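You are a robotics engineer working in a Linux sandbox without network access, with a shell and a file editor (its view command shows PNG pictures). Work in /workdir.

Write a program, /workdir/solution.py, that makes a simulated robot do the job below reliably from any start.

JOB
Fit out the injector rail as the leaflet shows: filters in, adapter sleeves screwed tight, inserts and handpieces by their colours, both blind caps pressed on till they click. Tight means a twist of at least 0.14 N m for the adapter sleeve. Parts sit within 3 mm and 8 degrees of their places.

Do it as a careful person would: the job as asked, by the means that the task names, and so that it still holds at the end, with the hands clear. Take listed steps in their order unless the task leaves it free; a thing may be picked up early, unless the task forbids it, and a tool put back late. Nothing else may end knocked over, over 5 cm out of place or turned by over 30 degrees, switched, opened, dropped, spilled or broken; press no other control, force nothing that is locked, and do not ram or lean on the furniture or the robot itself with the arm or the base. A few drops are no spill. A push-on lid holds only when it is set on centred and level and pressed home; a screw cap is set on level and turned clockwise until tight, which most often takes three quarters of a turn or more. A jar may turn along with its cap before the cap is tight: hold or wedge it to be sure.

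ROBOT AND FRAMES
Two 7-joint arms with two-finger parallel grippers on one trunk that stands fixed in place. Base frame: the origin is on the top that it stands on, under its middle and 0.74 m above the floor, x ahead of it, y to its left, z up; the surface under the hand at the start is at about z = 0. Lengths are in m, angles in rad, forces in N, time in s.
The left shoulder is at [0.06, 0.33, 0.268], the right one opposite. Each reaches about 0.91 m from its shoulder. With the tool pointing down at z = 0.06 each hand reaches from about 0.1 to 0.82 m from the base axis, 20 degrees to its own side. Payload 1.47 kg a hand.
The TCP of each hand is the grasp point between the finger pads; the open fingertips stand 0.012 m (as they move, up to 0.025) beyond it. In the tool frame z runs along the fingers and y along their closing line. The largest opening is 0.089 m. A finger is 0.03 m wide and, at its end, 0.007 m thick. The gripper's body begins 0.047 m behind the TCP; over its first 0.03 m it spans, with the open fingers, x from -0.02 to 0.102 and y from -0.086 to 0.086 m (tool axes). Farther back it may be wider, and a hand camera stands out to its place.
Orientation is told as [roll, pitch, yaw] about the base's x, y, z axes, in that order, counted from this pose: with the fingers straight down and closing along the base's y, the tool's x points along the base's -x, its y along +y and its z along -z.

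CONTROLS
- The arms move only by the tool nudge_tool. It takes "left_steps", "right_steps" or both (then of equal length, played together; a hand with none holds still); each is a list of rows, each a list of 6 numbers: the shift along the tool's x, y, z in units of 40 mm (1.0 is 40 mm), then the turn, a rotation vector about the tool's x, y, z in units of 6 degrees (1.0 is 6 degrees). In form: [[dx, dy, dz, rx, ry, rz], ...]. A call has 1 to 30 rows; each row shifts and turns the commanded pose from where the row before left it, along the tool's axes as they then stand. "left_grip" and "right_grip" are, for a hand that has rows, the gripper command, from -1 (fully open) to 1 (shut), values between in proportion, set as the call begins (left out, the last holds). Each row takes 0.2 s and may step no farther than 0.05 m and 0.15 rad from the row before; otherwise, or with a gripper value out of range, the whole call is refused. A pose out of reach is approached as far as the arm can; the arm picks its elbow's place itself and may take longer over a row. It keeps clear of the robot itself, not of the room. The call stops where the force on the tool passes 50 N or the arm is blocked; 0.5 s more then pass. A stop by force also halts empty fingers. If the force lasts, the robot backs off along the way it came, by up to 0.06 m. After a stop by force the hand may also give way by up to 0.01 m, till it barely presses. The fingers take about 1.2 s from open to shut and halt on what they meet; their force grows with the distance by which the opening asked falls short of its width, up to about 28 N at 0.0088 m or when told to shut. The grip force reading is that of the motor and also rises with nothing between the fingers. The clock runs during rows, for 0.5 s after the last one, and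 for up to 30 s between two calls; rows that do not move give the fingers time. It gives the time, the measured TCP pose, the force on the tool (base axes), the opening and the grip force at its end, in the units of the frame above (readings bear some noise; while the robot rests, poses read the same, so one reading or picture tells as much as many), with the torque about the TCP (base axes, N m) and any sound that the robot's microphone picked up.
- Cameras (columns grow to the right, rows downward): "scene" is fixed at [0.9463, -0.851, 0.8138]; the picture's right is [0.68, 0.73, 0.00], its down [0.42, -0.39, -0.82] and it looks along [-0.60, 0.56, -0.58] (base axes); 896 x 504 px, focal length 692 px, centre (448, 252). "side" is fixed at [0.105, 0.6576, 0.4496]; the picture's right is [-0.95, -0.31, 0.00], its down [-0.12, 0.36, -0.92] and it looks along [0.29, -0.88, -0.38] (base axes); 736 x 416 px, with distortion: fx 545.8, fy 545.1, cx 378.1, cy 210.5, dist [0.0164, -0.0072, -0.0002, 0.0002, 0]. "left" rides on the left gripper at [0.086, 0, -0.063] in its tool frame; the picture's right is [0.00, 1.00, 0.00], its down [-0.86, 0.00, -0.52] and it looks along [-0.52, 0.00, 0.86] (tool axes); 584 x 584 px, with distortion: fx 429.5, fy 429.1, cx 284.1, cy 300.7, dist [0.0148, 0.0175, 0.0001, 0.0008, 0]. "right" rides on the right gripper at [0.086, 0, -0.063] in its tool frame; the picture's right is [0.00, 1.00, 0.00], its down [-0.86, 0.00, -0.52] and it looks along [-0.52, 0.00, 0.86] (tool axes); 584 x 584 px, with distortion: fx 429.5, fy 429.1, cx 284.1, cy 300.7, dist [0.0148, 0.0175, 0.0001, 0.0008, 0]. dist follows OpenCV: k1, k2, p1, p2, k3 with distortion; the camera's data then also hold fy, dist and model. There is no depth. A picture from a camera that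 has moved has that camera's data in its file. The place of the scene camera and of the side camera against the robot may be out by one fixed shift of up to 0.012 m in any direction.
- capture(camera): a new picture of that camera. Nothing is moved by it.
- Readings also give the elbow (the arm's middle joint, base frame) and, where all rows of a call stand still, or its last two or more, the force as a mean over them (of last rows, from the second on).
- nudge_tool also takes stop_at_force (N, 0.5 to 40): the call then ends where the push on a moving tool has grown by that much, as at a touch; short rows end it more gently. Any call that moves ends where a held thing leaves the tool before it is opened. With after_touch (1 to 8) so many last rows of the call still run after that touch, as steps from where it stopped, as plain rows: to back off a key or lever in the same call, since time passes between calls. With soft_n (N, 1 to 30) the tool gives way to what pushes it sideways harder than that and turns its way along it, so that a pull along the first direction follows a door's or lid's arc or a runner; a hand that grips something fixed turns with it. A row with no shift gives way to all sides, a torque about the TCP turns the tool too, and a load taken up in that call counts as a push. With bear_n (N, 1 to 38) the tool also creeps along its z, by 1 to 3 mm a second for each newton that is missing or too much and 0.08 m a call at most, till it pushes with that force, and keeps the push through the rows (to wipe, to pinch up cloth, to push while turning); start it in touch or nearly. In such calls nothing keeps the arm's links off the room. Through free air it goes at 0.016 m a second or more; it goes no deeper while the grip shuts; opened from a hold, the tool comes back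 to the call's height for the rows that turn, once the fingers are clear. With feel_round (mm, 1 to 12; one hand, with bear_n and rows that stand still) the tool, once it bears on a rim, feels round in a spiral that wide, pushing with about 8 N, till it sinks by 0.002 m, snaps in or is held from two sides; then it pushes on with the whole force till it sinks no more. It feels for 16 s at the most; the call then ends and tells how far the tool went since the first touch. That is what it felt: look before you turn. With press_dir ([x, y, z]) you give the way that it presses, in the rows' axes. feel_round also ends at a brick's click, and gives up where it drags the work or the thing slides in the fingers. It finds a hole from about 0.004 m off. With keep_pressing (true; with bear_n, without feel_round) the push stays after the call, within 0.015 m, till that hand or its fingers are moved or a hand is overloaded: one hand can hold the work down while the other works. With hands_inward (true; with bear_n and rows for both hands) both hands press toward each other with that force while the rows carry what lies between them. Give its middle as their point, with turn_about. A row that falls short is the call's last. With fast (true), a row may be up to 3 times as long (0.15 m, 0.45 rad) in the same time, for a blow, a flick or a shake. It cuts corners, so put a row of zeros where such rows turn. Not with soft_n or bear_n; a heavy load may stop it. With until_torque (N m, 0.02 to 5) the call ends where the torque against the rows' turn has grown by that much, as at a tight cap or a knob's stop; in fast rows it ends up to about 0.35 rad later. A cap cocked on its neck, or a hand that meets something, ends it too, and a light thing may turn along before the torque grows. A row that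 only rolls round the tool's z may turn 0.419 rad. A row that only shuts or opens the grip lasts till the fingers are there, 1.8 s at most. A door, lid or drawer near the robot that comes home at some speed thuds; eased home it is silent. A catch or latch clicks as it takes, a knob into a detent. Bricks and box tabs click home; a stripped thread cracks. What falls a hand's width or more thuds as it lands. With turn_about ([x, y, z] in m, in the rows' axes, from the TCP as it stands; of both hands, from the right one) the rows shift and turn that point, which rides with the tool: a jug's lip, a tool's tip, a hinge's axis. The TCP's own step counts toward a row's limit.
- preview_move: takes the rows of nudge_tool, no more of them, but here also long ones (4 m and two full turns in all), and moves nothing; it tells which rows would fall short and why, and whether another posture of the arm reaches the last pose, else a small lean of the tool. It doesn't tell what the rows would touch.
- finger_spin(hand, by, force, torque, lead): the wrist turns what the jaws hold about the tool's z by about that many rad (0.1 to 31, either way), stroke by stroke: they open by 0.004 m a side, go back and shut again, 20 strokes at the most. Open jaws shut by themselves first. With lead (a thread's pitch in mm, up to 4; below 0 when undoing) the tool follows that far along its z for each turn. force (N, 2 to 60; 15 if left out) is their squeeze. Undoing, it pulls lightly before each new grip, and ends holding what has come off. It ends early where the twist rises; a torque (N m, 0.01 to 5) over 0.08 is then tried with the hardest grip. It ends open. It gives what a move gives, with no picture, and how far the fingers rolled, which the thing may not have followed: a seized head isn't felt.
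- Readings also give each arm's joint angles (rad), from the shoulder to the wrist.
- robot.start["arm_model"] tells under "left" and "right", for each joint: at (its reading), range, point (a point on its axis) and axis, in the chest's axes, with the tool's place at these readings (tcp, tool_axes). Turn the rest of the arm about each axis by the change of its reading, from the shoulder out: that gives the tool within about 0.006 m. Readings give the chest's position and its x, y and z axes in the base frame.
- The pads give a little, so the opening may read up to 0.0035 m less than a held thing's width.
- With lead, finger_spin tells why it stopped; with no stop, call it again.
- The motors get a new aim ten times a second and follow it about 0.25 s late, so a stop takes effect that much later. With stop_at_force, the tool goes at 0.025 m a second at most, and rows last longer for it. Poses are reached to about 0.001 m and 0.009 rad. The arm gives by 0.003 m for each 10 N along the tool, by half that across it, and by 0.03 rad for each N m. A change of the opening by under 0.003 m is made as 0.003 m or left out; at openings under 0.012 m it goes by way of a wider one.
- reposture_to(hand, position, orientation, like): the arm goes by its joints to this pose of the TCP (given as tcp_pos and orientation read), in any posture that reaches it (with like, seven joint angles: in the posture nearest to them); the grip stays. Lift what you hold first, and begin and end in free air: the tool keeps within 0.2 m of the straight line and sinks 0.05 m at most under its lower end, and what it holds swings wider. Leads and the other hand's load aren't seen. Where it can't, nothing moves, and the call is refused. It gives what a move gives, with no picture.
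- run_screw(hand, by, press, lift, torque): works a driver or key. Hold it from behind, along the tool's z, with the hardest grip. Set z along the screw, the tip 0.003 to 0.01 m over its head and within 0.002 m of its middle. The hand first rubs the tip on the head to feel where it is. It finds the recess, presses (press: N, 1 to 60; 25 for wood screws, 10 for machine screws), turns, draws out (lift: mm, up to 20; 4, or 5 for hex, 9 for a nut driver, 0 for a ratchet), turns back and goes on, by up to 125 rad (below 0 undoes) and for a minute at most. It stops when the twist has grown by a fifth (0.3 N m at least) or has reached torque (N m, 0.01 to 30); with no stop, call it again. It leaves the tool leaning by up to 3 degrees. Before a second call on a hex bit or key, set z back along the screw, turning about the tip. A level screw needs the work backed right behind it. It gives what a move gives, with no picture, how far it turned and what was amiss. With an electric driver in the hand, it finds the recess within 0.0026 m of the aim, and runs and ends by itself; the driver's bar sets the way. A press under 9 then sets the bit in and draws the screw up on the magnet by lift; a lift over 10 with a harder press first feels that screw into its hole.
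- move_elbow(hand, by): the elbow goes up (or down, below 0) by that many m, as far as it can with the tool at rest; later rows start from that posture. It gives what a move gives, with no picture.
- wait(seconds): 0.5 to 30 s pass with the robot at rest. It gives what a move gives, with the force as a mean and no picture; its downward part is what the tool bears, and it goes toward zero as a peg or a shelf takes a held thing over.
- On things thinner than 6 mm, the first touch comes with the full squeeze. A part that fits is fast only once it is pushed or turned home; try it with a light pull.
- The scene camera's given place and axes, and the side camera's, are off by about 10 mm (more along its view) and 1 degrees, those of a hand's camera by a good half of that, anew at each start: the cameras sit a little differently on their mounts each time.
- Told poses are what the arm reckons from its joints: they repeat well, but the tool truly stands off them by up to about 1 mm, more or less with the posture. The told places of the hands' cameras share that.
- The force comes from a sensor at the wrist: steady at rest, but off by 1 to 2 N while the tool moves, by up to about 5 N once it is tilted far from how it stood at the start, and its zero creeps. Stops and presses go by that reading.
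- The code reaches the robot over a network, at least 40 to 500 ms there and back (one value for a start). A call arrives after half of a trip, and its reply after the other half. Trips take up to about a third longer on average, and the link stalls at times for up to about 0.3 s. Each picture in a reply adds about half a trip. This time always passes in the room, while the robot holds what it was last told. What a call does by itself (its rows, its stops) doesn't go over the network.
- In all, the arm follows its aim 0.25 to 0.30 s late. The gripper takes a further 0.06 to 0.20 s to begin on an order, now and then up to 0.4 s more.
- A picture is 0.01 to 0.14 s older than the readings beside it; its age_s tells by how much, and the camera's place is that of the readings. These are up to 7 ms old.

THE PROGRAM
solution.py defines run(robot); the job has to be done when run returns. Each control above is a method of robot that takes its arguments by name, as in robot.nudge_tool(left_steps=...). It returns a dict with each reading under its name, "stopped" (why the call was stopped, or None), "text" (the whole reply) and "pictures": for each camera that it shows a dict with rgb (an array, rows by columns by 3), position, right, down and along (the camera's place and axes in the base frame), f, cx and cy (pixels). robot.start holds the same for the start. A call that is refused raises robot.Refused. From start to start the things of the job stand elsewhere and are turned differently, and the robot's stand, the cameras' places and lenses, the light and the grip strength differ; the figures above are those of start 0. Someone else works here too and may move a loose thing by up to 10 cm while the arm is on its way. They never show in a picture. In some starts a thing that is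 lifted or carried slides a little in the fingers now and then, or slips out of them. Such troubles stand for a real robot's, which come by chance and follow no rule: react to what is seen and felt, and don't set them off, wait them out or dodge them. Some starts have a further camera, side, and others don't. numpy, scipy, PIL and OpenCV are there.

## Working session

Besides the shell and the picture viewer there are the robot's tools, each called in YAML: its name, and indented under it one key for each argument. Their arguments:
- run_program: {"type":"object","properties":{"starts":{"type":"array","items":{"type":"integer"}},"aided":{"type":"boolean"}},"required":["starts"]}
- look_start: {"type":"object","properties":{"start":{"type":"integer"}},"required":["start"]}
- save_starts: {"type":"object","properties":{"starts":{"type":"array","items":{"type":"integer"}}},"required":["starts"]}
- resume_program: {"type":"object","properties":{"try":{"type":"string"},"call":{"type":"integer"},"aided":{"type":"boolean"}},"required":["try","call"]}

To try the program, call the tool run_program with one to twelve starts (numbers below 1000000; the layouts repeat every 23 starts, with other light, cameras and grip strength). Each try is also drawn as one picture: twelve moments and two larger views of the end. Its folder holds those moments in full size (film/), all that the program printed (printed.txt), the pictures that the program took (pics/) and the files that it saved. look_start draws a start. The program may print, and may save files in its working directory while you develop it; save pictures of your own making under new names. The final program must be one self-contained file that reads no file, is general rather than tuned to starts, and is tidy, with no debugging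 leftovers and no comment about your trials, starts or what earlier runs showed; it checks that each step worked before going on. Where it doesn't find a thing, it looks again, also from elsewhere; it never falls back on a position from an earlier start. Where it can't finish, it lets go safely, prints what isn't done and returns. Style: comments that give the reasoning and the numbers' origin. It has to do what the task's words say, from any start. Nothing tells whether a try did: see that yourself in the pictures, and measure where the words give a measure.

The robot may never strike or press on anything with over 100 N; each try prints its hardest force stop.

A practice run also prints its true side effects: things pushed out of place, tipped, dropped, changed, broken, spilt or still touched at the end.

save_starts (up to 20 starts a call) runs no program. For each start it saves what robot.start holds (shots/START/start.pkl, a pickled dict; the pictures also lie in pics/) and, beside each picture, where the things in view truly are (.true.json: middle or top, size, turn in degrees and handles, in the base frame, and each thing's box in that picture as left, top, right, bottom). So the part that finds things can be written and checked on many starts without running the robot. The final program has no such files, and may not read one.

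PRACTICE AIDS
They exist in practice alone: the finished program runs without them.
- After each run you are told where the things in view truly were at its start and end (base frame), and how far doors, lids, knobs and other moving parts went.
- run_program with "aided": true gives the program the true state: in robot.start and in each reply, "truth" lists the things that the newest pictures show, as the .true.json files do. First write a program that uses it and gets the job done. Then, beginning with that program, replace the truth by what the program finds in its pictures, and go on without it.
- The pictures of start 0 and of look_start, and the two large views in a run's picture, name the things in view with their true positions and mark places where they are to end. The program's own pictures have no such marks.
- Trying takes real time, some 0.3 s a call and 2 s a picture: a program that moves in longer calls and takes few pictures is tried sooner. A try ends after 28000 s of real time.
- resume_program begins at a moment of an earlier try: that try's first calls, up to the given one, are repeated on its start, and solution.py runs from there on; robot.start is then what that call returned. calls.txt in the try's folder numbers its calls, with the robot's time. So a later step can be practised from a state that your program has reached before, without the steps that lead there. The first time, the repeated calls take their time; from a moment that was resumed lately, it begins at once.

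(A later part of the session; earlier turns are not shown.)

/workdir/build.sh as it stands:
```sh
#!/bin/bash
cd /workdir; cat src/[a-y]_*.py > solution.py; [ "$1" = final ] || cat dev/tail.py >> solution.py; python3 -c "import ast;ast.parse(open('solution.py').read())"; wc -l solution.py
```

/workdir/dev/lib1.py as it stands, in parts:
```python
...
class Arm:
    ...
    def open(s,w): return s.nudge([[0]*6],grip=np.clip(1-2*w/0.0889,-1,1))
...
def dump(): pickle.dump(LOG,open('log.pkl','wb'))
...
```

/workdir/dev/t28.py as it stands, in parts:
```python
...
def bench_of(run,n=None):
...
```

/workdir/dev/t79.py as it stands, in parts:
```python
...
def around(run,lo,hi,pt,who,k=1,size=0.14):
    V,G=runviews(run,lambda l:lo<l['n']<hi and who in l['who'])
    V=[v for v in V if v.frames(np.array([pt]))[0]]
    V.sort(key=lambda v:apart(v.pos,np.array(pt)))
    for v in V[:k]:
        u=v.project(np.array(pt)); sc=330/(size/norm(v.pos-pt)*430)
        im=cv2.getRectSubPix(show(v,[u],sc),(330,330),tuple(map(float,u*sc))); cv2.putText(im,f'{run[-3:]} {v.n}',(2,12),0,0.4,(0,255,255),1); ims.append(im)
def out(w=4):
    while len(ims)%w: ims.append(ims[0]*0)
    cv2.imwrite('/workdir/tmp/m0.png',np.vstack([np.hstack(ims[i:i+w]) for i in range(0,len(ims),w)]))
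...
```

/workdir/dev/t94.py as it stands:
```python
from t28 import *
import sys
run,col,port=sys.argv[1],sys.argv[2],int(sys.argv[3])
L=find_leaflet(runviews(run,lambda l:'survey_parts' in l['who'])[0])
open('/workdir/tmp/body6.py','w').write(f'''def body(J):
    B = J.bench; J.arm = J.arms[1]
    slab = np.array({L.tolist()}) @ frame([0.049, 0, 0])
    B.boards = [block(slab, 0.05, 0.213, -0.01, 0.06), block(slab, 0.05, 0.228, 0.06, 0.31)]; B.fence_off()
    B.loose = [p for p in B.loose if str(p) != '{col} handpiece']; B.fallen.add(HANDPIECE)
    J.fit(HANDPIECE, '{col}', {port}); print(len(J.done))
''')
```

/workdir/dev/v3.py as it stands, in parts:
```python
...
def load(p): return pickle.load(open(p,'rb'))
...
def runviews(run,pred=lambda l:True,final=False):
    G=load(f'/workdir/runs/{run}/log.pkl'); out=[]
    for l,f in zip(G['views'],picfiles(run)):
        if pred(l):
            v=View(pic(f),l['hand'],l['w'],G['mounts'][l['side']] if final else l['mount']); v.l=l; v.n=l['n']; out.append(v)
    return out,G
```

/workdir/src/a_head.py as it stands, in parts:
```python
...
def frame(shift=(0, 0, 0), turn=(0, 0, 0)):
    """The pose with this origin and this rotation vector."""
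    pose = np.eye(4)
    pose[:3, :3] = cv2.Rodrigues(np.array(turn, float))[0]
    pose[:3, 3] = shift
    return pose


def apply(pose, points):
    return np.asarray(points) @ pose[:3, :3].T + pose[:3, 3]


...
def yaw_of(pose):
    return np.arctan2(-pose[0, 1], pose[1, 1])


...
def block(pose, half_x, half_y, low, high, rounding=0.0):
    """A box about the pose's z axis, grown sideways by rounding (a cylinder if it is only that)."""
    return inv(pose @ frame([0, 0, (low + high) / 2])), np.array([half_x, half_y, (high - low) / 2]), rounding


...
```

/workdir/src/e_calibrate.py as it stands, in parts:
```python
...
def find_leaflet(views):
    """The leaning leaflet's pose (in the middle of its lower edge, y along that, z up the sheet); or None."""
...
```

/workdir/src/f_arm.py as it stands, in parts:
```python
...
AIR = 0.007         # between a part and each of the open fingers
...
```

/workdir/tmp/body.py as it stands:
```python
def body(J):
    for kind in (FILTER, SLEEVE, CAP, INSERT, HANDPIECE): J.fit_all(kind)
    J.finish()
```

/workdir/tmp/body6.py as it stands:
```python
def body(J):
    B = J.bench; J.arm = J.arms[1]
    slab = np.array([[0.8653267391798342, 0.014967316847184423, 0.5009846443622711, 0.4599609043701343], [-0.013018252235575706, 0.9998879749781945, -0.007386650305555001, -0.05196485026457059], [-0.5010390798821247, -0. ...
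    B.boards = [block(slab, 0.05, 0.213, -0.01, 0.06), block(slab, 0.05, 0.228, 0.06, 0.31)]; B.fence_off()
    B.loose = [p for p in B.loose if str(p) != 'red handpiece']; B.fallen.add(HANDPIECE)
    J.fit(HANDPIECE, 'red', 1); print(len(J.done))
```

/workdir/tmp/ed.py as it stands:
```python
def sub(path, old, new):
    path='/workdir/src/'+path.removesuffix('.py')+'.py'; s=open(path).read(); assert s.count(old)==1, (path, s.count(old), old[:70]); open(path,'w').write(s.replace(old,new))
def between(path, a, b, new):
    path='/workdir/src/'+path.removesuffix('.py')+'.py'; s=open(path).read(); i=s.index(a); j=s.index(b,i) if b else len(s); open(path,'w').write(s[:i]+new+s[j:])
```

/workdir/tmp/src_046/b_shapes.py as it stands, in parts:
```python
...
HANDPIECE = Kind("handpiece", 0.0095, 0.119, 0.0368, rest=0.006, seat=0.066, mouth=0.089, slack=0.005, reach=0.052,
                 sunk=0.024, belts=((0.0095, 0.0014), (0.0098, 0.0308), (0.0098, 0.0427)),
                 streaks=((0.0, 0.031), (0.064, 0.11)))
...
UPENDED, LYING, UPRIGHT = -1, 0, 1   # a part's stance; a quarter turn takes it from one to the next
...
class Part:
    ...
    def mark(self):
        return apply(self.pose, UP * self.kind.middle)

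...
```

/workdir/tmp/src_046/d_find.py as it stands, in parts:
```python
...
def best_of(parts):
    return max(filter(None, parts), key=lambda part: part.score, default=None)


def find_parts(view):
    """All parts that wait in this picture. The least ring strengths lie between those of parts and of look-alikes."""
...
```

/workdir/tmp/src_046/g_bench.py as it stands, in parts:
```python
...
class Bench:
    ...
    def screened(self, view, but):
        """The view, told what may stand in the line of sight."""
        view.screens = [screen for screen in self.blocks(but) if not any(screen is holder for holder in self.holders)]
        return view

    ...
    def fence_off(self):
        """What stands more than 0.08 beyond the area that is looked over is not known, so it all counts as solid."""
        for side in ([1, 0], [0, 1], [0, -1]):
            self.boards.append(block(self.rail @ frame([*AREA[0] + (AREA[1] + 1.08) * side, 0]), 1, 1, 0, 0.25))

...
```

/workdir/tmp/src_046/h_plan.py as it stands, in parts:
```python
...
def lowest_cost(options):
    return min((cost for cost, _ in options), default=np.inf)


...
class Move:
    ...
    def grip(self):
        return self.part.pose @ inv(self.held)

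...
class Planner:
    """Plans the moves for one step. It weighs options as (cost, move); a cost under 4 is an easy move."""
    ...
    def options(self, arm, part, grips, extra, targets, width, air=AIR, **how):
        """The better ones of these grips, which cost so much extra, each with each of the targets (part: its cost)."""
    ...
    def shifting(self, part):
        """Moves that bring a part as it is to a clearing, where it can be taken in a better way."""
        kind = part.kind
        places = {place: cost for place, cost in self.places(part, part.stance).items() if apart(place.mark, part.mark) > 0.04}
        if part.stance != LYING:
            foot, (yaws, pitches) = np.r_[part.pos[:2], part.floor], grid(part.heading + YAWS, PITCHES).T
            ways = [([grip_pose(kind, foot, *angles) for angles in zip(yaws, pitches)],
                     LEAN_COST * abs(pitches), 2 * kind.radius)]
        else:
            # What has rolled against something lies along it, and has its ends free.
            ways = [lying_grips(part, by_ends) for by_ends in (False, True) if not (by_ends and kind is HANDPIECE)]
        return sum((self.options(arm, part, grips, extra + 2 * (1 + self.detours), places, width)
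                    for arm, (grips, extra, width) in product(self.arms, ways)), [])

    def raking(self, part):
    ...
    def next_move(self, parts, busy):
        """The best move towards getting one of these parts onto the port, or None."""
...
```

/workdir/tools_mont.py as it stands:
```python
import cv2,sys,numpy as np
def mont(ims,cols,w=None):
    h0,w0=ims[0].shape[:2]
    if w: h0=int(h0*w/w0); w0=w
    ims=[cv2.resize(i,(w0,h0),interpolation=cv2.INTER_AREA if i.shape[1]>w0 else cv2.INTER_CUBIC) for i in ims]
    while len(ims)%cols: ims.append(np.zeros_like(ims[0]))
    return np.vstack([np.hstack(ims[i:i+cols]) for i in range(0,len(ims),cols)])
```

```bash
cd /workdir/dev && cat v3.py | head -30; cat > t95.py <<'E'
from t28 import *
import time
cases=(('046_start143',15,'blue',2,(595,640)),('046_start144',17,'yellow',4,(693,740)),('046_start145',14,'red',1,(452,500)),('037_start132',14,'red',1,(468,480)))
rng=np.random.default_rng(0)
for run,n,col,port,(lo,hi) in cases:
    J,B=bench_of(run,None if n==17 else n); B.loose=[p for p in B.loose if p.colour!=col]
    c=f'/workdir/tmp/t95_{run}.pkl'
    if not os.path.exists(c):
        L=find_leaflet(runviews(run,lambda l:'survey_parts' in l['who'])[0])
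        V,G=runviews(run,lambda l:lo<l['n']<hi and 'look_from' in l['who'])
        ps=[p for v in V[:5] for p in find_parts(B.screened(v,B.loose)) if p.colour==col and p.kind is HANDPIECE]
        pickle.dump((L,best_of(ps).pose),open(c,'wb'))
    L,pose=load(c)
    slab=L@frame([0.049,0,0]); B.boards=[block(slab, 0.05, 0.213, -0.01, 0.06), block(slab, 0.05, 0.228, 0.06, 0.31)]; B.fence_off()
    print(run)
    for k in range(6):
        p=Part(HANDPIECE,col,frame([*rng.normal(0,0.0012,2),0])@pose); B.loose.append(p); P=Planner(J.arms,B,port); P.busy=J.arms[1]
        t=time.time(); m=P.next_move([p],J.arms[1]); t=time.time()-t
        print('   ',p.mark.round(4),[round(lowest_cost(f(p)),1) for f in (P.turning,P.shifting,P.raking)],m and (m.arm.side,m.hover,m.air,np.degrees(np.arcsin(m.grip[2,:2])).round(),apply(inv(m.held),[0,0,0.024]).round(3)),round(t,1))
        B.loose.remove(p)
E
cd .. && ./build.sh >/dev/null; cd dev; sed -i '1a import os,pickle' t95.py; python3 t95.py
```

```text
import sys,glob,json; sys.path.insert(0,'/workdir')
for f in sorted(glob.glob('/workdir/src/[a-y]_*.py')): exec(compile(open(f).read(),f,'exec'))
import pickle,time
from tools_mont import mont
np.set_printoptions(precision=4, suppress=True, linewidth=170)
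def load(p): return pickle.load(open(p,'rb'))
def show(s,pts=(),scale=1,col=(0,0,255),im=None):
    if im is None: im=cv2.resize(np.clip(s.rgb[...,::-1]*150,0,255).astype(np.uint8),None,fx=scale,fy=scale,interpolation=cv2.INTER_CUBIC)
    for p in pts:
        if np.all(np.abs(p)<2000): cv2.circle(im,(int((p[0]+.5)*scale*16-8),int((p[1]+.5)*scale*16-8)),12,col,-1,cv2.LINE_AA,4)
    return im
def crop(v,part,txt='',n=200):
    p,t=part_outline(part.kind,apply(inv(part.pose),v.pos)); u=v.project(apply(part.pose,p)); sc=n/max(np.ptp(u,axis=0).max()*1.8,40)
    im=cv2.getRectSubPix(show(v,u,sc),(n,n),tuple(map(float,(u.min(0)+u.max(0))/2*sc))); cv2.putText(im,txt,(2,12),0,0.4,(0,255,255),1); return im
def views_of(L,side,names=None,mount=CAMERA):
    L=[l for l in L if l['side']==side]; rot=lambda p:Rotation.from_matrix(np.c_[p['right'],p['down'],p['along']]).as_matrix()@CAMERA[:3,:3].T
    off=np.median([rot(l['pic']).T@(l['pic']['position']-l['p']) for l in L],0); out=[]
    for l in L:
        if names and l['name'] not in names: continue
        h=np.eye(4); h[:3,:3]=rot(l['pic']); h[:3,3]=l['pic']['position']-h[:3,:3]@off
        v=View(l['pic'],h,l['w'],mount); v.l=l; out.append(v)
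    return out
def truth(s):
    T={}
    for f in glob.glob(f'/workdir/shots/{s%23}/pics/*.true.json'):
        d=json.load(open(f)); d=d if isinstance(d,list) else d.get('things',d)
        for t in d: T[t['name'],tuple(t['centre'])]=1
    return list(T)
def picfiles(run): return sorted([f[:-4] for f in glob.glob(f'/workdir/runs/{run}/pics/*.png') if not f.split('/')[-1].startswith('000')],key=lambda f:int(f.split('/')[-1].split('_')[0]))[-len(load(f'/workdir/runs/{run}/log.pkl')['views']):]
def pic(f):
046_start143
    [ 0.4343 -0.3482  0.0095] [inf, inf, inf] None 0.7
    [ 0.4349 -0.3479  0.0095] [inf, inf, inf] None 0.7
    [ 0.4335 -0.3476  0.0095] [inf, inf, inf] None 0.7
    [ 0.4357 -0.3469  0.0095] [inf, inf, inf] None 0.7
    [ 0.4333 -0.3495  0.0095] [inf, inf, inf] None 0.7
    [ 0.4334 -0.348   0.0095] [inf, inf, inf] None 0.7
046_start144
    [ 0.3756 -0.3463  0.036 ] [inf, np.float64(6.6), inf] ('right', 0.055, 0.007, array([ 0., -0.]), array([0.004, 0.   , 0.037])) 1.6
    [ 0.3769 -0.3469  0.036 ] [inf, np.float64(6.6), inf] ('right', 0.055, 0.007, array([ 0., -0.]), array([0.004, 0.   , 0.037])) 1.6
    [ 0.3777 -0.3464  0.036 ] [inf, np.float64(6.6), inf] ('right', 0.055, 0.007, array([ 0., -0.]), array([0.004, 0.   , 0.037])) 1.6
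    [ 0.3789 -0.3448  0.036 ] [inf, np.float64(6.5), inf] ('right', 0.055, 0.007, array([ 0., -0.]), array([0.004, 0.   , 0.037])) 1.7
    [ 0.3782 -0.3444  0.036 ] [inf, np.float64(6.6), inf] ('right', 0.055, 0.007, array([ 0., -0.]), array([0.004, 0.   , 0.037])) 1.6
    [ 0.3776 -0.3456  0.036 ] [inf, np.float64(6.6), inf] ('right', 0.055, 0.007, array([ 0., -0.]), array([0.004, 0.   , 0.037])) 1.7
046_start145
    [ 0.4732 -0.2798  0.0095] [inf, inf, inf] None 1.1
    [ 0.4712 -0.2811  0.0095] [inf, np.float64(14.0), np.float64(13.0)] ('right', 0.0, 0.002, array([0., 0.]), array([-0.01 , -0.008,  0.017])) 1.1
    [ 0.4716 -0.2797  0.0095] [inf, np.float64(14.0), inf] ('left', 0.055, 0.007, array([50.,  0.]), array([-0.005, -0.   ,  0.011])) 1.0
    [ 0.4709 -0.2802  0.0095] [inf, np.float64(13.9), np.float64(12.8)] ('right', 0.0, 0.002, array([0., 0.]), array([-0.01 , -0.008,  0.017])) 1.1
    [ 0.4719 -0.2793  0.0095] [inf, np.float64(14.1), inf] ('left', 0.055, 0.007, array([50.,  0.]), array([-0.005,  0.   ,  0.011])) 1.1
    [ 0.4724 -0.2795  0.0095] [inf, inf, inf] None 1.0
037_start132
    [ 0.4852 -0.3668  0.0095] [inf, np.float64(5.9), np.float64(8.4)] ('right', 0.055, 0.007, array([-20.,  -0.]), array([ 0.002, -0.   ,  0.007])) 0.9
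    [ 0.4869 -0.3649  0.0095] [inf, np.float64(6.6), np.float64(8.9)] ('right', 0.055, 0.007, array([-20.,  -0.]), array([ 0.002, -0.   ,  0.007])) 0.8
    [ 0.4845 -0.3648  0.0095] [inf, np.float64(6.1), np.float64(8.9)] ('right', 0.055, 0.007, array([-20.,  -0.]), array([ 0.002, -0.   ,  0.007])) 0.8
    [ 0.4876 -0.3657  0.0095] [inf, np.float64(6.5), np.float64(8.7)] ('right', 0.055, 0.007, array([-20.,  -0.]), array([ 0.002, -0.   ,  0.007])) 0.8
    [ 0.4863 -0.367   0.0095] [inf, np.float64(6.1), np.float64(8.4)] ('right', 0.055, 0.007, array([-20.,  -0.]), array([ 0.002, -0.   ,  0.007])) 0.8
    [ 0.4877 -0.3643  0.0095] [inf, np.float64(6.8), np.float64(9.1)] ('right', 0.055, 0.007, array([-20.,  -0.]), array([ 0.002, -0.   ,  0.007])) 0.7
```

```bash
cd /workdir/tmp && python3 - <<'E'
from ed import *
sub('h_plan','''        return sum((self.options(arm, part, grips, extra + 2 * (1 + self.detours), places, width)
                    for arm, (grips, extra, width) in product(self.arms, ways)), [])
''','''        airs = [AIR, 0.003] if part.stance == LYING else [AIR]   # a lying part only rolls aside if a finger grazes it
        return sum((self.options(arm, part, grips, extra + 2 * (1 + self.detours + (air < AIR)), places, width, air)
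                    for arm, (grips, extra, width), air in product(self.arms, ways, airs)), [])
''')
E
cd ../dev; python3 t95.py; grep -n "blue handpiece" ../runs/046_start143/out.txt | tail -4 | cut -c1-250; cat t79.py
```

```text
046_start143
    [ 0.4343 -0.3482  0.0095] [inf, inf, inf] None 0.9
    [ 0.4349 -0.3479  0.0095] [inf, inf, inf] None 0.9
    [ 0.4335 -0.3476  0.0095] [inf, inf, inf] None 0.9
    [ 0.4357 -0.3469  0.0095] [inf, inf, inf] None 0.9
    [ 0.4333 -0.3495  0.0095] [inf, inf, inf] None 0.9
    [ 0.4334 -0.348   0.0095] [inf, inf, inf] None 0.9
046_start144
    [ 0.3756 -0.3463  0.036 ] [inf, np.float64(6.6), inf] ('right', 0.055, 0.007, array([ 0., -0.]), array([0.004, 0.   , 0.037])) 3.4
    [ 0.3769 -0.3469  0.036 ] [inf, np.float64(6.6), inf] ('right', 0.055, 0.007, array([ 0., -0.]), array([0.004, 0.   , 0.037])) 3.2
    [ 0.3777 -0.3464  0.036 ] [inf, np.float64(6.6), inf] ('right', 0.055, 0.007, array([ 0., -0.]), array([0.004, 0.   , 0.037])) 3.2
    [ 0.3789 -0.3448  0.036 ] [inf, np.float64(6.5), inf] ('right', 0.055, 0.007, array([ 0., -0.]), array([0.004, 0.   , 0.037])) 3.1
    [ 0.3782 -0.3444  0.036 ] [inf, np.float64(6.6), inf] ('right', 0.055, 0.007, array([ 0., -0.]), array([0.004, 0.   , 0.037])) 3.0
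    [ 0.3776 -0.3456  0.036 ] [inf, np.float64(6.6), inf] ('right', 0.055, 0.007, array([ 0., -0.]), array([0.004, 0.   , 0.037])) 3.2
046_start145
    [ 0.4732 -0.2798  0.0095] [inf, np.float64(15.1), inf] ('left', 0.055, 0.003, array([50.,  0.]), array([-0.005,  0.   ,  0.011])) 1.4
    [ 0.4712 -0.2811  0.0095] [inf, np.float64(14.0), np.float64(13.0)] ('right', 0.0, 0.002, array([0., 0.]), array([-0.01 , -0.008,  0.017])) 1.5
    [ 0.4716 -0.2797  0.0095] [inf, np.float64(14.0), inf] ('left', 0.055, 0.007, array([50.,  0.]), array([-0.005, -0.   ,  0.011])) 1.5
    [ 0.4709 -0.2802  0.0095] [inf, np.float64(13.9), np.float64(12.8)] ('right', 0.0, 0.002, array([0., 0.]), array([-0.01 , -0.008,  0.017])) 1.5
    [ 0.4719 -0.2793  0.0095] [inf, np.float64(14.1), inf] ('left', 0.055, 0.007, array([50.,  0.]), array([-0.005,  0.   ,  0.011])) 1.4
    [ 0.4724 -0.2795  0.0095] [inf, np.float64(14.9), inf] ('left', 0.055, 0.003, array([50.,  0.]), array([-0.005,  0.   ,  0.011])) 1.3
037_start132
    [ 0.4852 -0.3668  0.0095] [inf, np.float64(5.9), np.float64(8.4)] ('right', 0.055, 0.007, array([-20.,  -0.]), array([ 0.002, -0.   ,  0.007])) 1.4
    [ 0.4869 -0.3649  0.0095] [inf, np.float64(6.6), np.float64(8.9)] ('right', 0.055, 0.007, array([-20.,  -0.]), array([ 0.002, -0.   ,  0.007])) 1.3
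    [ 0.4845 -0.3648  0.0095] [inf, np.float64(6.1), np.float64(8.9)] ('right', 0.055, 0.007, array([-20.,  -0.]), array([ 0.002, -0.   ,  0.007])) 1.4
    [ 0.4876 -0.3657  0.0095] [inf, np.float64(6.5), np.float64(8.7)] ('right', 0.055, 0.007, array([-20.,  -0.]), array([ 0.002, -0.   ,  0.007])) 1.4
    [ 0.4863 -0.367   0.0095] [inf, np.float64(6.1), np.float64(8.4)] ('right', 0.055, 0.007, array([-20.,  -0.]), array([ 0.002, -0.   ,  0.007])) 1.4
    [ 0.4877 -0.3643  0.0095] [inf, np.float64(6.8), np.float64(9.1)] ('right', 0.055, 0.007, array([-20.,  -0.]), array([ 0.002, -0.   ,  0.007])) 1.3
839:DROP blue handpiece 6 [ 0.402  -0.3374  0.2504]
845:     locate (view <blue handpiece [ 0.2665 -0.1115  0.066 ] 0.00  h0 t90> 0.0040) -> None 0.0s
850:     locate (view <blue handpiece [ 0.2665 -0.1115  0.066 ] 0.00  h0 t90> 0.0040) -> None 0.0s
853:     locate (view <blue handpiece [ 0.2665 -0.1115  0.066 ] 0.00  h0 t90> 0.0040) -> None 0.0s
from v3 import *
ims=[]
def around(run,lo,hi,pt,who,k=1,size=0.14):
    V,G=runviews(run,lambda l:lo<l['n']<hi and who in l['who'])
    V=[v for v in V if v.frames(np.array([pt]))[0]]
    V.sort(key=lambda v:apart(v.pos,np.array(pt)))
    for v in V[:k]:
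        u=v.project(np.array(pt)); sc=330/(size/norm(v.pos-pt)*430)
        im=cv2.getRectSubPix(show(v,[u],sc),(330,330),tuple(map(float,u*sc))); cv2.putText(im,f'{run[-3:]} {v.n}',(2,12),0,0.4,(0,255,255),1); ims.append(im)
def out(w=4):
    while len(ims)%w: ims.append(ims[0]*0)
    cv2.imwrite('/workdir/tmp/m0.png',np.vstack([np.hstack(ims[i:i+w]) for i in range(0,len(ims),w)]))
if __name__=='__main__':
    around('033_start118',4016,4040,[0.27,-0.45,0.01],'look_closely')
    around('033_start118',3948,3977,[0.385,-0.37,0.03],'look_closely',size=0.18)
    around('033_start118',440,526,[0.235,-0.304,0.01],'look_from',2)
    around('033_start118',1900,2000,[0.314,-0.37,0.015],'look_from')
    around('033_start122',63,110,[0.36,0.05,0.01],'look_from',2,size=0.3)
    around('033_start122',3356,3368,[0.437,-0.22,0.01],'look_closely',size=0.18)
    out()
```

```bash
cd /workdir/dev && python3 -c "
from t79 import *
around('046_start143',595,640,[0.434,-0.348,0.01],'look_from',3,size=0.25)
out(3)
print(np.degrees(yaw_of(load('/workdir/tmp/t95_046_start143.pkl')[1])))"; cd ..; python3 dev/resume.py 046_start145 14 tmp/body6.py
```

```text
80.37665214761587
call 438
```

View /workdir/tmp/m0.png

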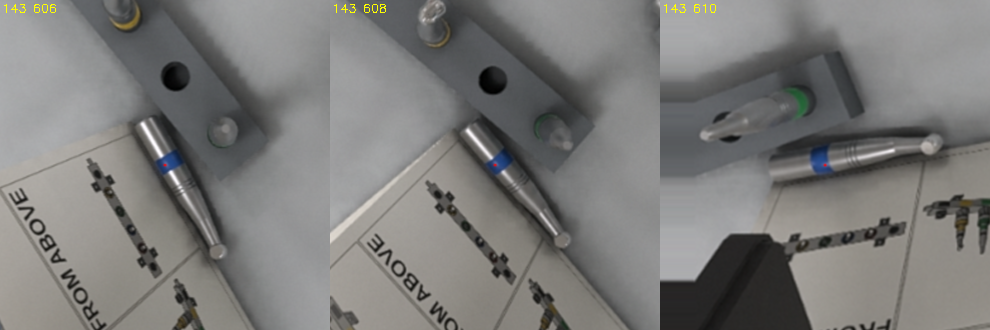

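resume_program:
  try: "046_start145"
  call: 459

```text
start 145: the program ran to its end; ended at 1429 s after 88 calls; force stops 0; side effects: none; picture: runs/050_start145/film.png
truly, at the start (base frame, m): ceramic filter middle [0.395, 0.201, 0.016], turned -90.0 degrees; red insert middle [0.307, -0.4, 0.013], turned -111.0 degrees; red-banded handpiece middle [0.382, -0.389, 0.063], turned -180.0 degrees; ceramic filter middle [0.395, 0.156, 0.016], turned -79.0 degrees; blue insert middle [0.183, -0.381, 0.013], turned -99.0 degrees; blue-banded handpiece middle [0.382, -0.493, 0.066], turned 180.0 degrees; ceramic filter middle [0.395, 0.113, 0.016], turned -90.0 degrees; green insert middle [0.317, -0.46, 0.013], turned -111.0 degrees; green-banded handpiece middle [0.385, -0.337, 0.066], turned -180.0 degrees; ceramic filter middle [0.395, 0.069, 0.016], turned -90.0 degrees; yellow insert middle [0.16, -0.466, 0.013], turned -109.0 degrees; yellow-banded handpiece middle [0.382, -0.441, 0.06], turned -180.0 degrees; adapter sleeve middle [0.153, 0.021, 0.022], turned -85.0 degrees; adapter sleeve middle [0.207, 0.143, 0.022], turned -116.0 degrees; adapter sleeve middle [0.251, 0.058, 0.022], turned -71.0 degrees; adapter sleeve middle [0.326, 0.075, 0.022], turned -82.0 degrees
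truly, at the end (base frame, m): red insert middle [0.264, -0.05, 0.076], turned -151.0 degrees; red-banded handpiece middle [0.261, -0.051, 0.122], turned -178.0 degrees; blue insert middle [0.265, -0.11, 0.076], turned -121.0 degrees; blue-banded handpiece middle [0.382, -0.493, 0.066], turned 180.0 degrees; green insert middle [0.265, -0.17, 0.076], turned -169.0 degrees; green-banded handpiece middle [0.385, -0.337, 0.066], turned -180.0 degrees; yellow insert middle [0.265, -0.23, 0.076], turned -109.0 degrees; yellow-banded handpiece middle [0.382, -0.441, 0.06], turned -180.0 degrees; adapter sleeve middle [0.265, -0.11, 0.056], turned -85.0 degrees; adapter sleeve middle [0.265, -0.17, 0.056], turned -94.0 degrees; adapter sleeve middle [0.265, -0.23, 0.056], turned -71.0 degrees; adapter sleeve middle [0.265, -0.05, 0.056], turned -81.0 degrees; blind cap middle [0.265, 0.01, 0.044], turned -92.0 degrees; blind cap middle [0.265, -0.29, 0.045], turned -81.0 degrees; injector rail leaflet middle [0.559, -0.053, 0.133], turned -91.0 degrees
red handpiece: it does not lie as it seemed to from afar
15
```

```bash
cd /workdir && grep -v 'look_from\|note + () - ()\|  look ' runs/050_start145/out.txt | grep 'next_move\|locate\|SETB\|see_held' | cut -c1-290 | head -30; cd dev; python3 t94.py 046_start144 yellow 4; cd ..; python3 dev/resume.py 046_start144 17 tmp/body6.py
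```

```text
     next_move ( (<red handpiece [ 0.471  -0.2789  0.0095] 0.74 ~h-29 t0>) right) -> Move(right <red handpiece [ 0.471  -0.2789  0.0095] 0.74 ~h-29 t0> y151p0r-0 -> <red handpiece [ 0.4613 -0.2964  0.0095] 0.00 ~h-29 t0> y151p0r-0 w 0.019 hover 0.000) 1.9s
     locate (view <red handpiece [ 0.471  -0.2789  0.0095] 0.74 ~h-29 t0> 0.0140) -> <red handpiece [ 0.4732 -0.2792  0.0095] 0.90 ~h-29 t0> 0.2s
     rake SETBACK it does not lie as it seemed to from afar
     next_move ( (<red handpiece [ 0.4732 -0.2792  0.0095] 0.90 ~h-29 t0>) right) -> Move(left <red handpiece [ 0.4732 -0.2792  0.0095] 0.90 ~h-29 t0> y151p50r-0 -> <red handpiece [ 0.1647 -0.1003  0.0095] 0.00 ~h-80 t0> y100p50r-0 w 0.019 hover 0.055) 1.4s
     locate (view <red handpiece [ 0.4732 -0.2792  0.0095] 0.90 ~h-29 t0> 0.0140) -> <red handpiece [ 0.4723 -0.2788  0.0095] 0.71 ~h-30 t0> 0.2s
     next_move ( (<red handpiece [ 0.1647 -0.1003  0.0095] 0.00 ~h-80 t0>) left) -> Move(right <red handpiece [ 0.1647 -0.1003  0.0095] 0.00 ~h-80 t0> y-80p0r-0 -> <red handpiece [ 0.3648 -0.1802  0.0095] 0.00 ~h80 t0> y80p0r-0 w 0.019 hover 0.055) 2.2s
     locate (view <red handpiece [ 0.1647 -0.1003  0.0095] 0.00 ~h-80 t0> 0.0140) -> <red handpiece [ 0.1639 -0.1007  0.0095] 0.72 ~h-79 t0> 0.2s
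     next_move ( (<red handpiece [ 0.3648 -0.1802  0.0095] 0.00 ~h80 t0>) right) -> Move(left <red handpiece [ 0.3648 -0.1802  0.0095] 0.00 ~h80 t0> y80p47r-0 -> <red handpiece [ 0.3846 -0.0201  0.    ] 0.00  h80 t90> y80p-43r0 w 0.019 hover 0.055) 0.9s
     locate (view <red handpiece [ 0.3648 -0.1802  0.0095] 0.00 ~h80 t0> 0.0140) -> <red handpiece [ 0.3655 -0.1784  0.0095] 0.92 ~h80 t0> 0.2s
     see_held (view <red handpiece [ 0.3849 -0.0194  0.0555] 0.00  h80 t90>) -> <red handpiece [ 0.3849 -0.0194  0.0555] 0.00  h80 t90> 0.1s
     next_move ( (<red handpiece [ 0.3846 -0.0201  0.    ] 0.00  h-4 t90>) left) -> Move(left <red handpiece [ 0.3846 -0.0201  0.    ] 0.00  h-4 t90> y176p0r0 -> <red handpiece [ 0.2647 -0.0502  0.066 ] 0.00  h0 t90> y-180p0r0 w 0.019 hover 0.078) 0.2s
     locate (view <red handpiece [ 0.3846 -0.0201  0.    ] 0.00  h-4 t90> 0.0140) -> <red handpiece [ 0.3834 -0.0201  0.    ] 0.56  h-4 t90> 0.0s
     see_held (view <red handpiece [ 0.2645 -0.0506  0.1443] 0.00  h-0 t90>) -> <red handpiece [ 0.2645 -0.0506  0.1443] 0.00  h-0 t90> 0.1s
     locate (view <red insert [ 0.2647 -0.0502  0.063 ] 0.00> 0.0030) -> <red insert [ 0.2644 -0.0505  0.063 ] 0.99> 0.0s
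     locate (view <red handpiece [ 0.2644 -0.0505  0.066 ] 0.00  h0 t90> 0.0040) -> <red handpiece [ 0.2638 -0.051   0.066 ] 0.95  h0 t90> 0.0s
call 679
```

resume_program:
  try: "046_start144"
  call: 701

```text
start 144: the program ran to its end; ended at 1966 s after 38 calls; force stops 0; side effects: none; picture: runs/051_start144/film.png
truly, at the start (base frame, m): ceramic filter middle [0.395, 0.201, 0.016], turned -90.0 degrees; red insert middle [0.22, -0.338, 0.013], turned -82.0 degrees; red-banded handpiece middle [0.382, -0.389, 0.063], turned -180.0 degrees; ceramic filter middle [0.395, 0.157, 0.016], turned -90.0 degrees; blue insert middle [0.221, -0.398, 0.013], turned -95.0 degrees; blue-banded handpiece middle [0.382, -0.493, 0.066], turned 180.0 degrees; ceramic filter middle [0.395, 0.113, 0.016], turned -90.0 degrees; green insert middle [0.309, -0.359, 0.013], turned -96.0 degrees; green-banded handpiece middle [0.385, -0.337, 0.066], turned -180.0 degrees; ceramic filter middle [0.395, 0.069, 0.016], turned -90.0 degrees; yellow insert middle [0.312, -0.491, 0.013], turned -93.0 degrees; yellow-banded handpiece middle [0.382, -0.441, 0.06], turned -180.0 degrees; adapter sleeve middle [0.142, 0.062, 0.022], turned -98.0 degrees; adapter sleeve middle [0.209, 0.057, 0.022], turned -105.0 degrees; adapter sleeve middle [0.379, -0.002, 0.022], turned -89.0 degrees; adapter sleeve middle [0.296, 0.131, 0.022], turned -111.0 degrees
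truly, at the end (base frame, m): red insert middle [0.265, -0.05, 0.076], turned -85.0 degrees; red-banded handpiece middle [0.262, -0.05, 0.122], turned -178.0 degrees; blue insert middle [0.265, -0.11, 0.076], turned -82.0 degrees; blue-banded handpiece middle [0.262, -0.11, 0.125], turned 180.0 degrees; green insert middle [0.265, -0.17, 0.076], turned -95.0 degrees; green-banded handpiece middle [0.265, -0.171, 0.125], turned -33.0 degrees; yellow insert middle [0.265, -0.23, 0.076], turned -115.0 degrees; yellow-banded handpiece middle [0.382, -0.33, 0.031], turned -169.0 degrees; adapter sleeve middle [0.265, -0.23, 0.056], turned -98.0 degrees; adapter sleeve middle [0.265, -0.17, 0.056], turned -125.0 degrees; adapter sleeve middle [0.265, -0.05, 0.056], turned -89.0 degrees; adapter sleeve middle [0.265, -0.11, 0.056], turned -112.0 degrees; blind cap middle [0.265, 0.01, 0.044], turned -30.0 degrees; blind cap middle [0.265, -0.29, 0.044], turned 176.0 degrees; molar tooth middle [0.287, 0.496, 0.031], turned -90.0 degrees; premolar tooth middle [0.353, 0.496, 0.032], turned -90.0 degrees
17
```

```bash
cd /workdir; grep -v 'look_from\|note + () - ()\|  look ' runs/051_start144/out.txt | cut -c1-260 | head -40; grep -n "yellow handpiece" runs/046_start144/out.txt | tail -14 | cut -c1-250; cd dev; python3 -c "
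from t79 import *
around('051_start144',0,640,[0.38,-0.34,0.03],'look_from',4,size=0.2)
around('046_start144',693,740,[0.38,-0.34,0.03],'look_from',4,size=0.2)
out(4)"
```

```text
     search  -> () 17.4s
     next_move ( () right) -> None 0.0s
     fit ( handpiece yellow 4) -> None 17.4s
loose ()
986:DROP yellow handpiece 2 [ 0.3778 -0.398   0.2201]
992:     locate (view <yellow handpiece [ 0.2656 -0.2303  0.066 ] 0.00  h-0 t90> 0.0040) -> None 0.0s
999:     locate (view <yellow handpiece [ 0.2646 -0.2299  0.066 ] 0.00  h-0 t90> 0.0040) -> None 0.0s
1004:     locate (view <yellow handpiece [ 0.2656 -0.2303  0.066 ] 0.00  h-0 t90> 0.0040) -> None 0.0s
1011:     note + (<yellow handpiece [ 0.3784 -0.346   0.036 ] 0.75 ~h77 t-1>) - () 1.7s
1012:     search  -> (<yellow handpiece [ 0.3784 -0.346   0.036 ] 0.75 ~h77 t-1>) 3.5s
1013:     next_move ( (<yellow handpiece [ 0.3784 -0.346   0.036 ] 0.75 ~h77 t-1>) right) -> None 0.9s
1052:     search  -> (<yellow handpiece [ 0.3784 -0.346   0.036 ] 0.75 ~h77 t-1>) 22.8s
1053:     next_move ( (<yellow handpiece [ 0.3784 -0.346   0.036 ] 0.75 ~h77 t-1>) right) -> None 0.8s
1055:     search  -> (<yellow handpiece [ 0.3784 -0.346   0.036 ] 0.75 ~h77 t-1>) 0.0s
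1056:     next_move ( (<yellow handpiece [ 0.3784 -0.346   0.036 ] 0.75 ~h77 t-1>) right) -> None 0.8s
1103:     search  -> (<yellow handpiece [ 0.3784 -0.346   0.036 ] 0.75 ~h77 t-1>) 26.7s
1104:     next_move ( (<yellow handpiece [ 0.3784 -0.346   0.036 ] 0.75 ~h77 t-1>) right) -> None 0.7s
1118:loose (<yellow handpiece [ 0.3784 -0.346   0.036 ] 0.75 ~h77 t-1>)
```

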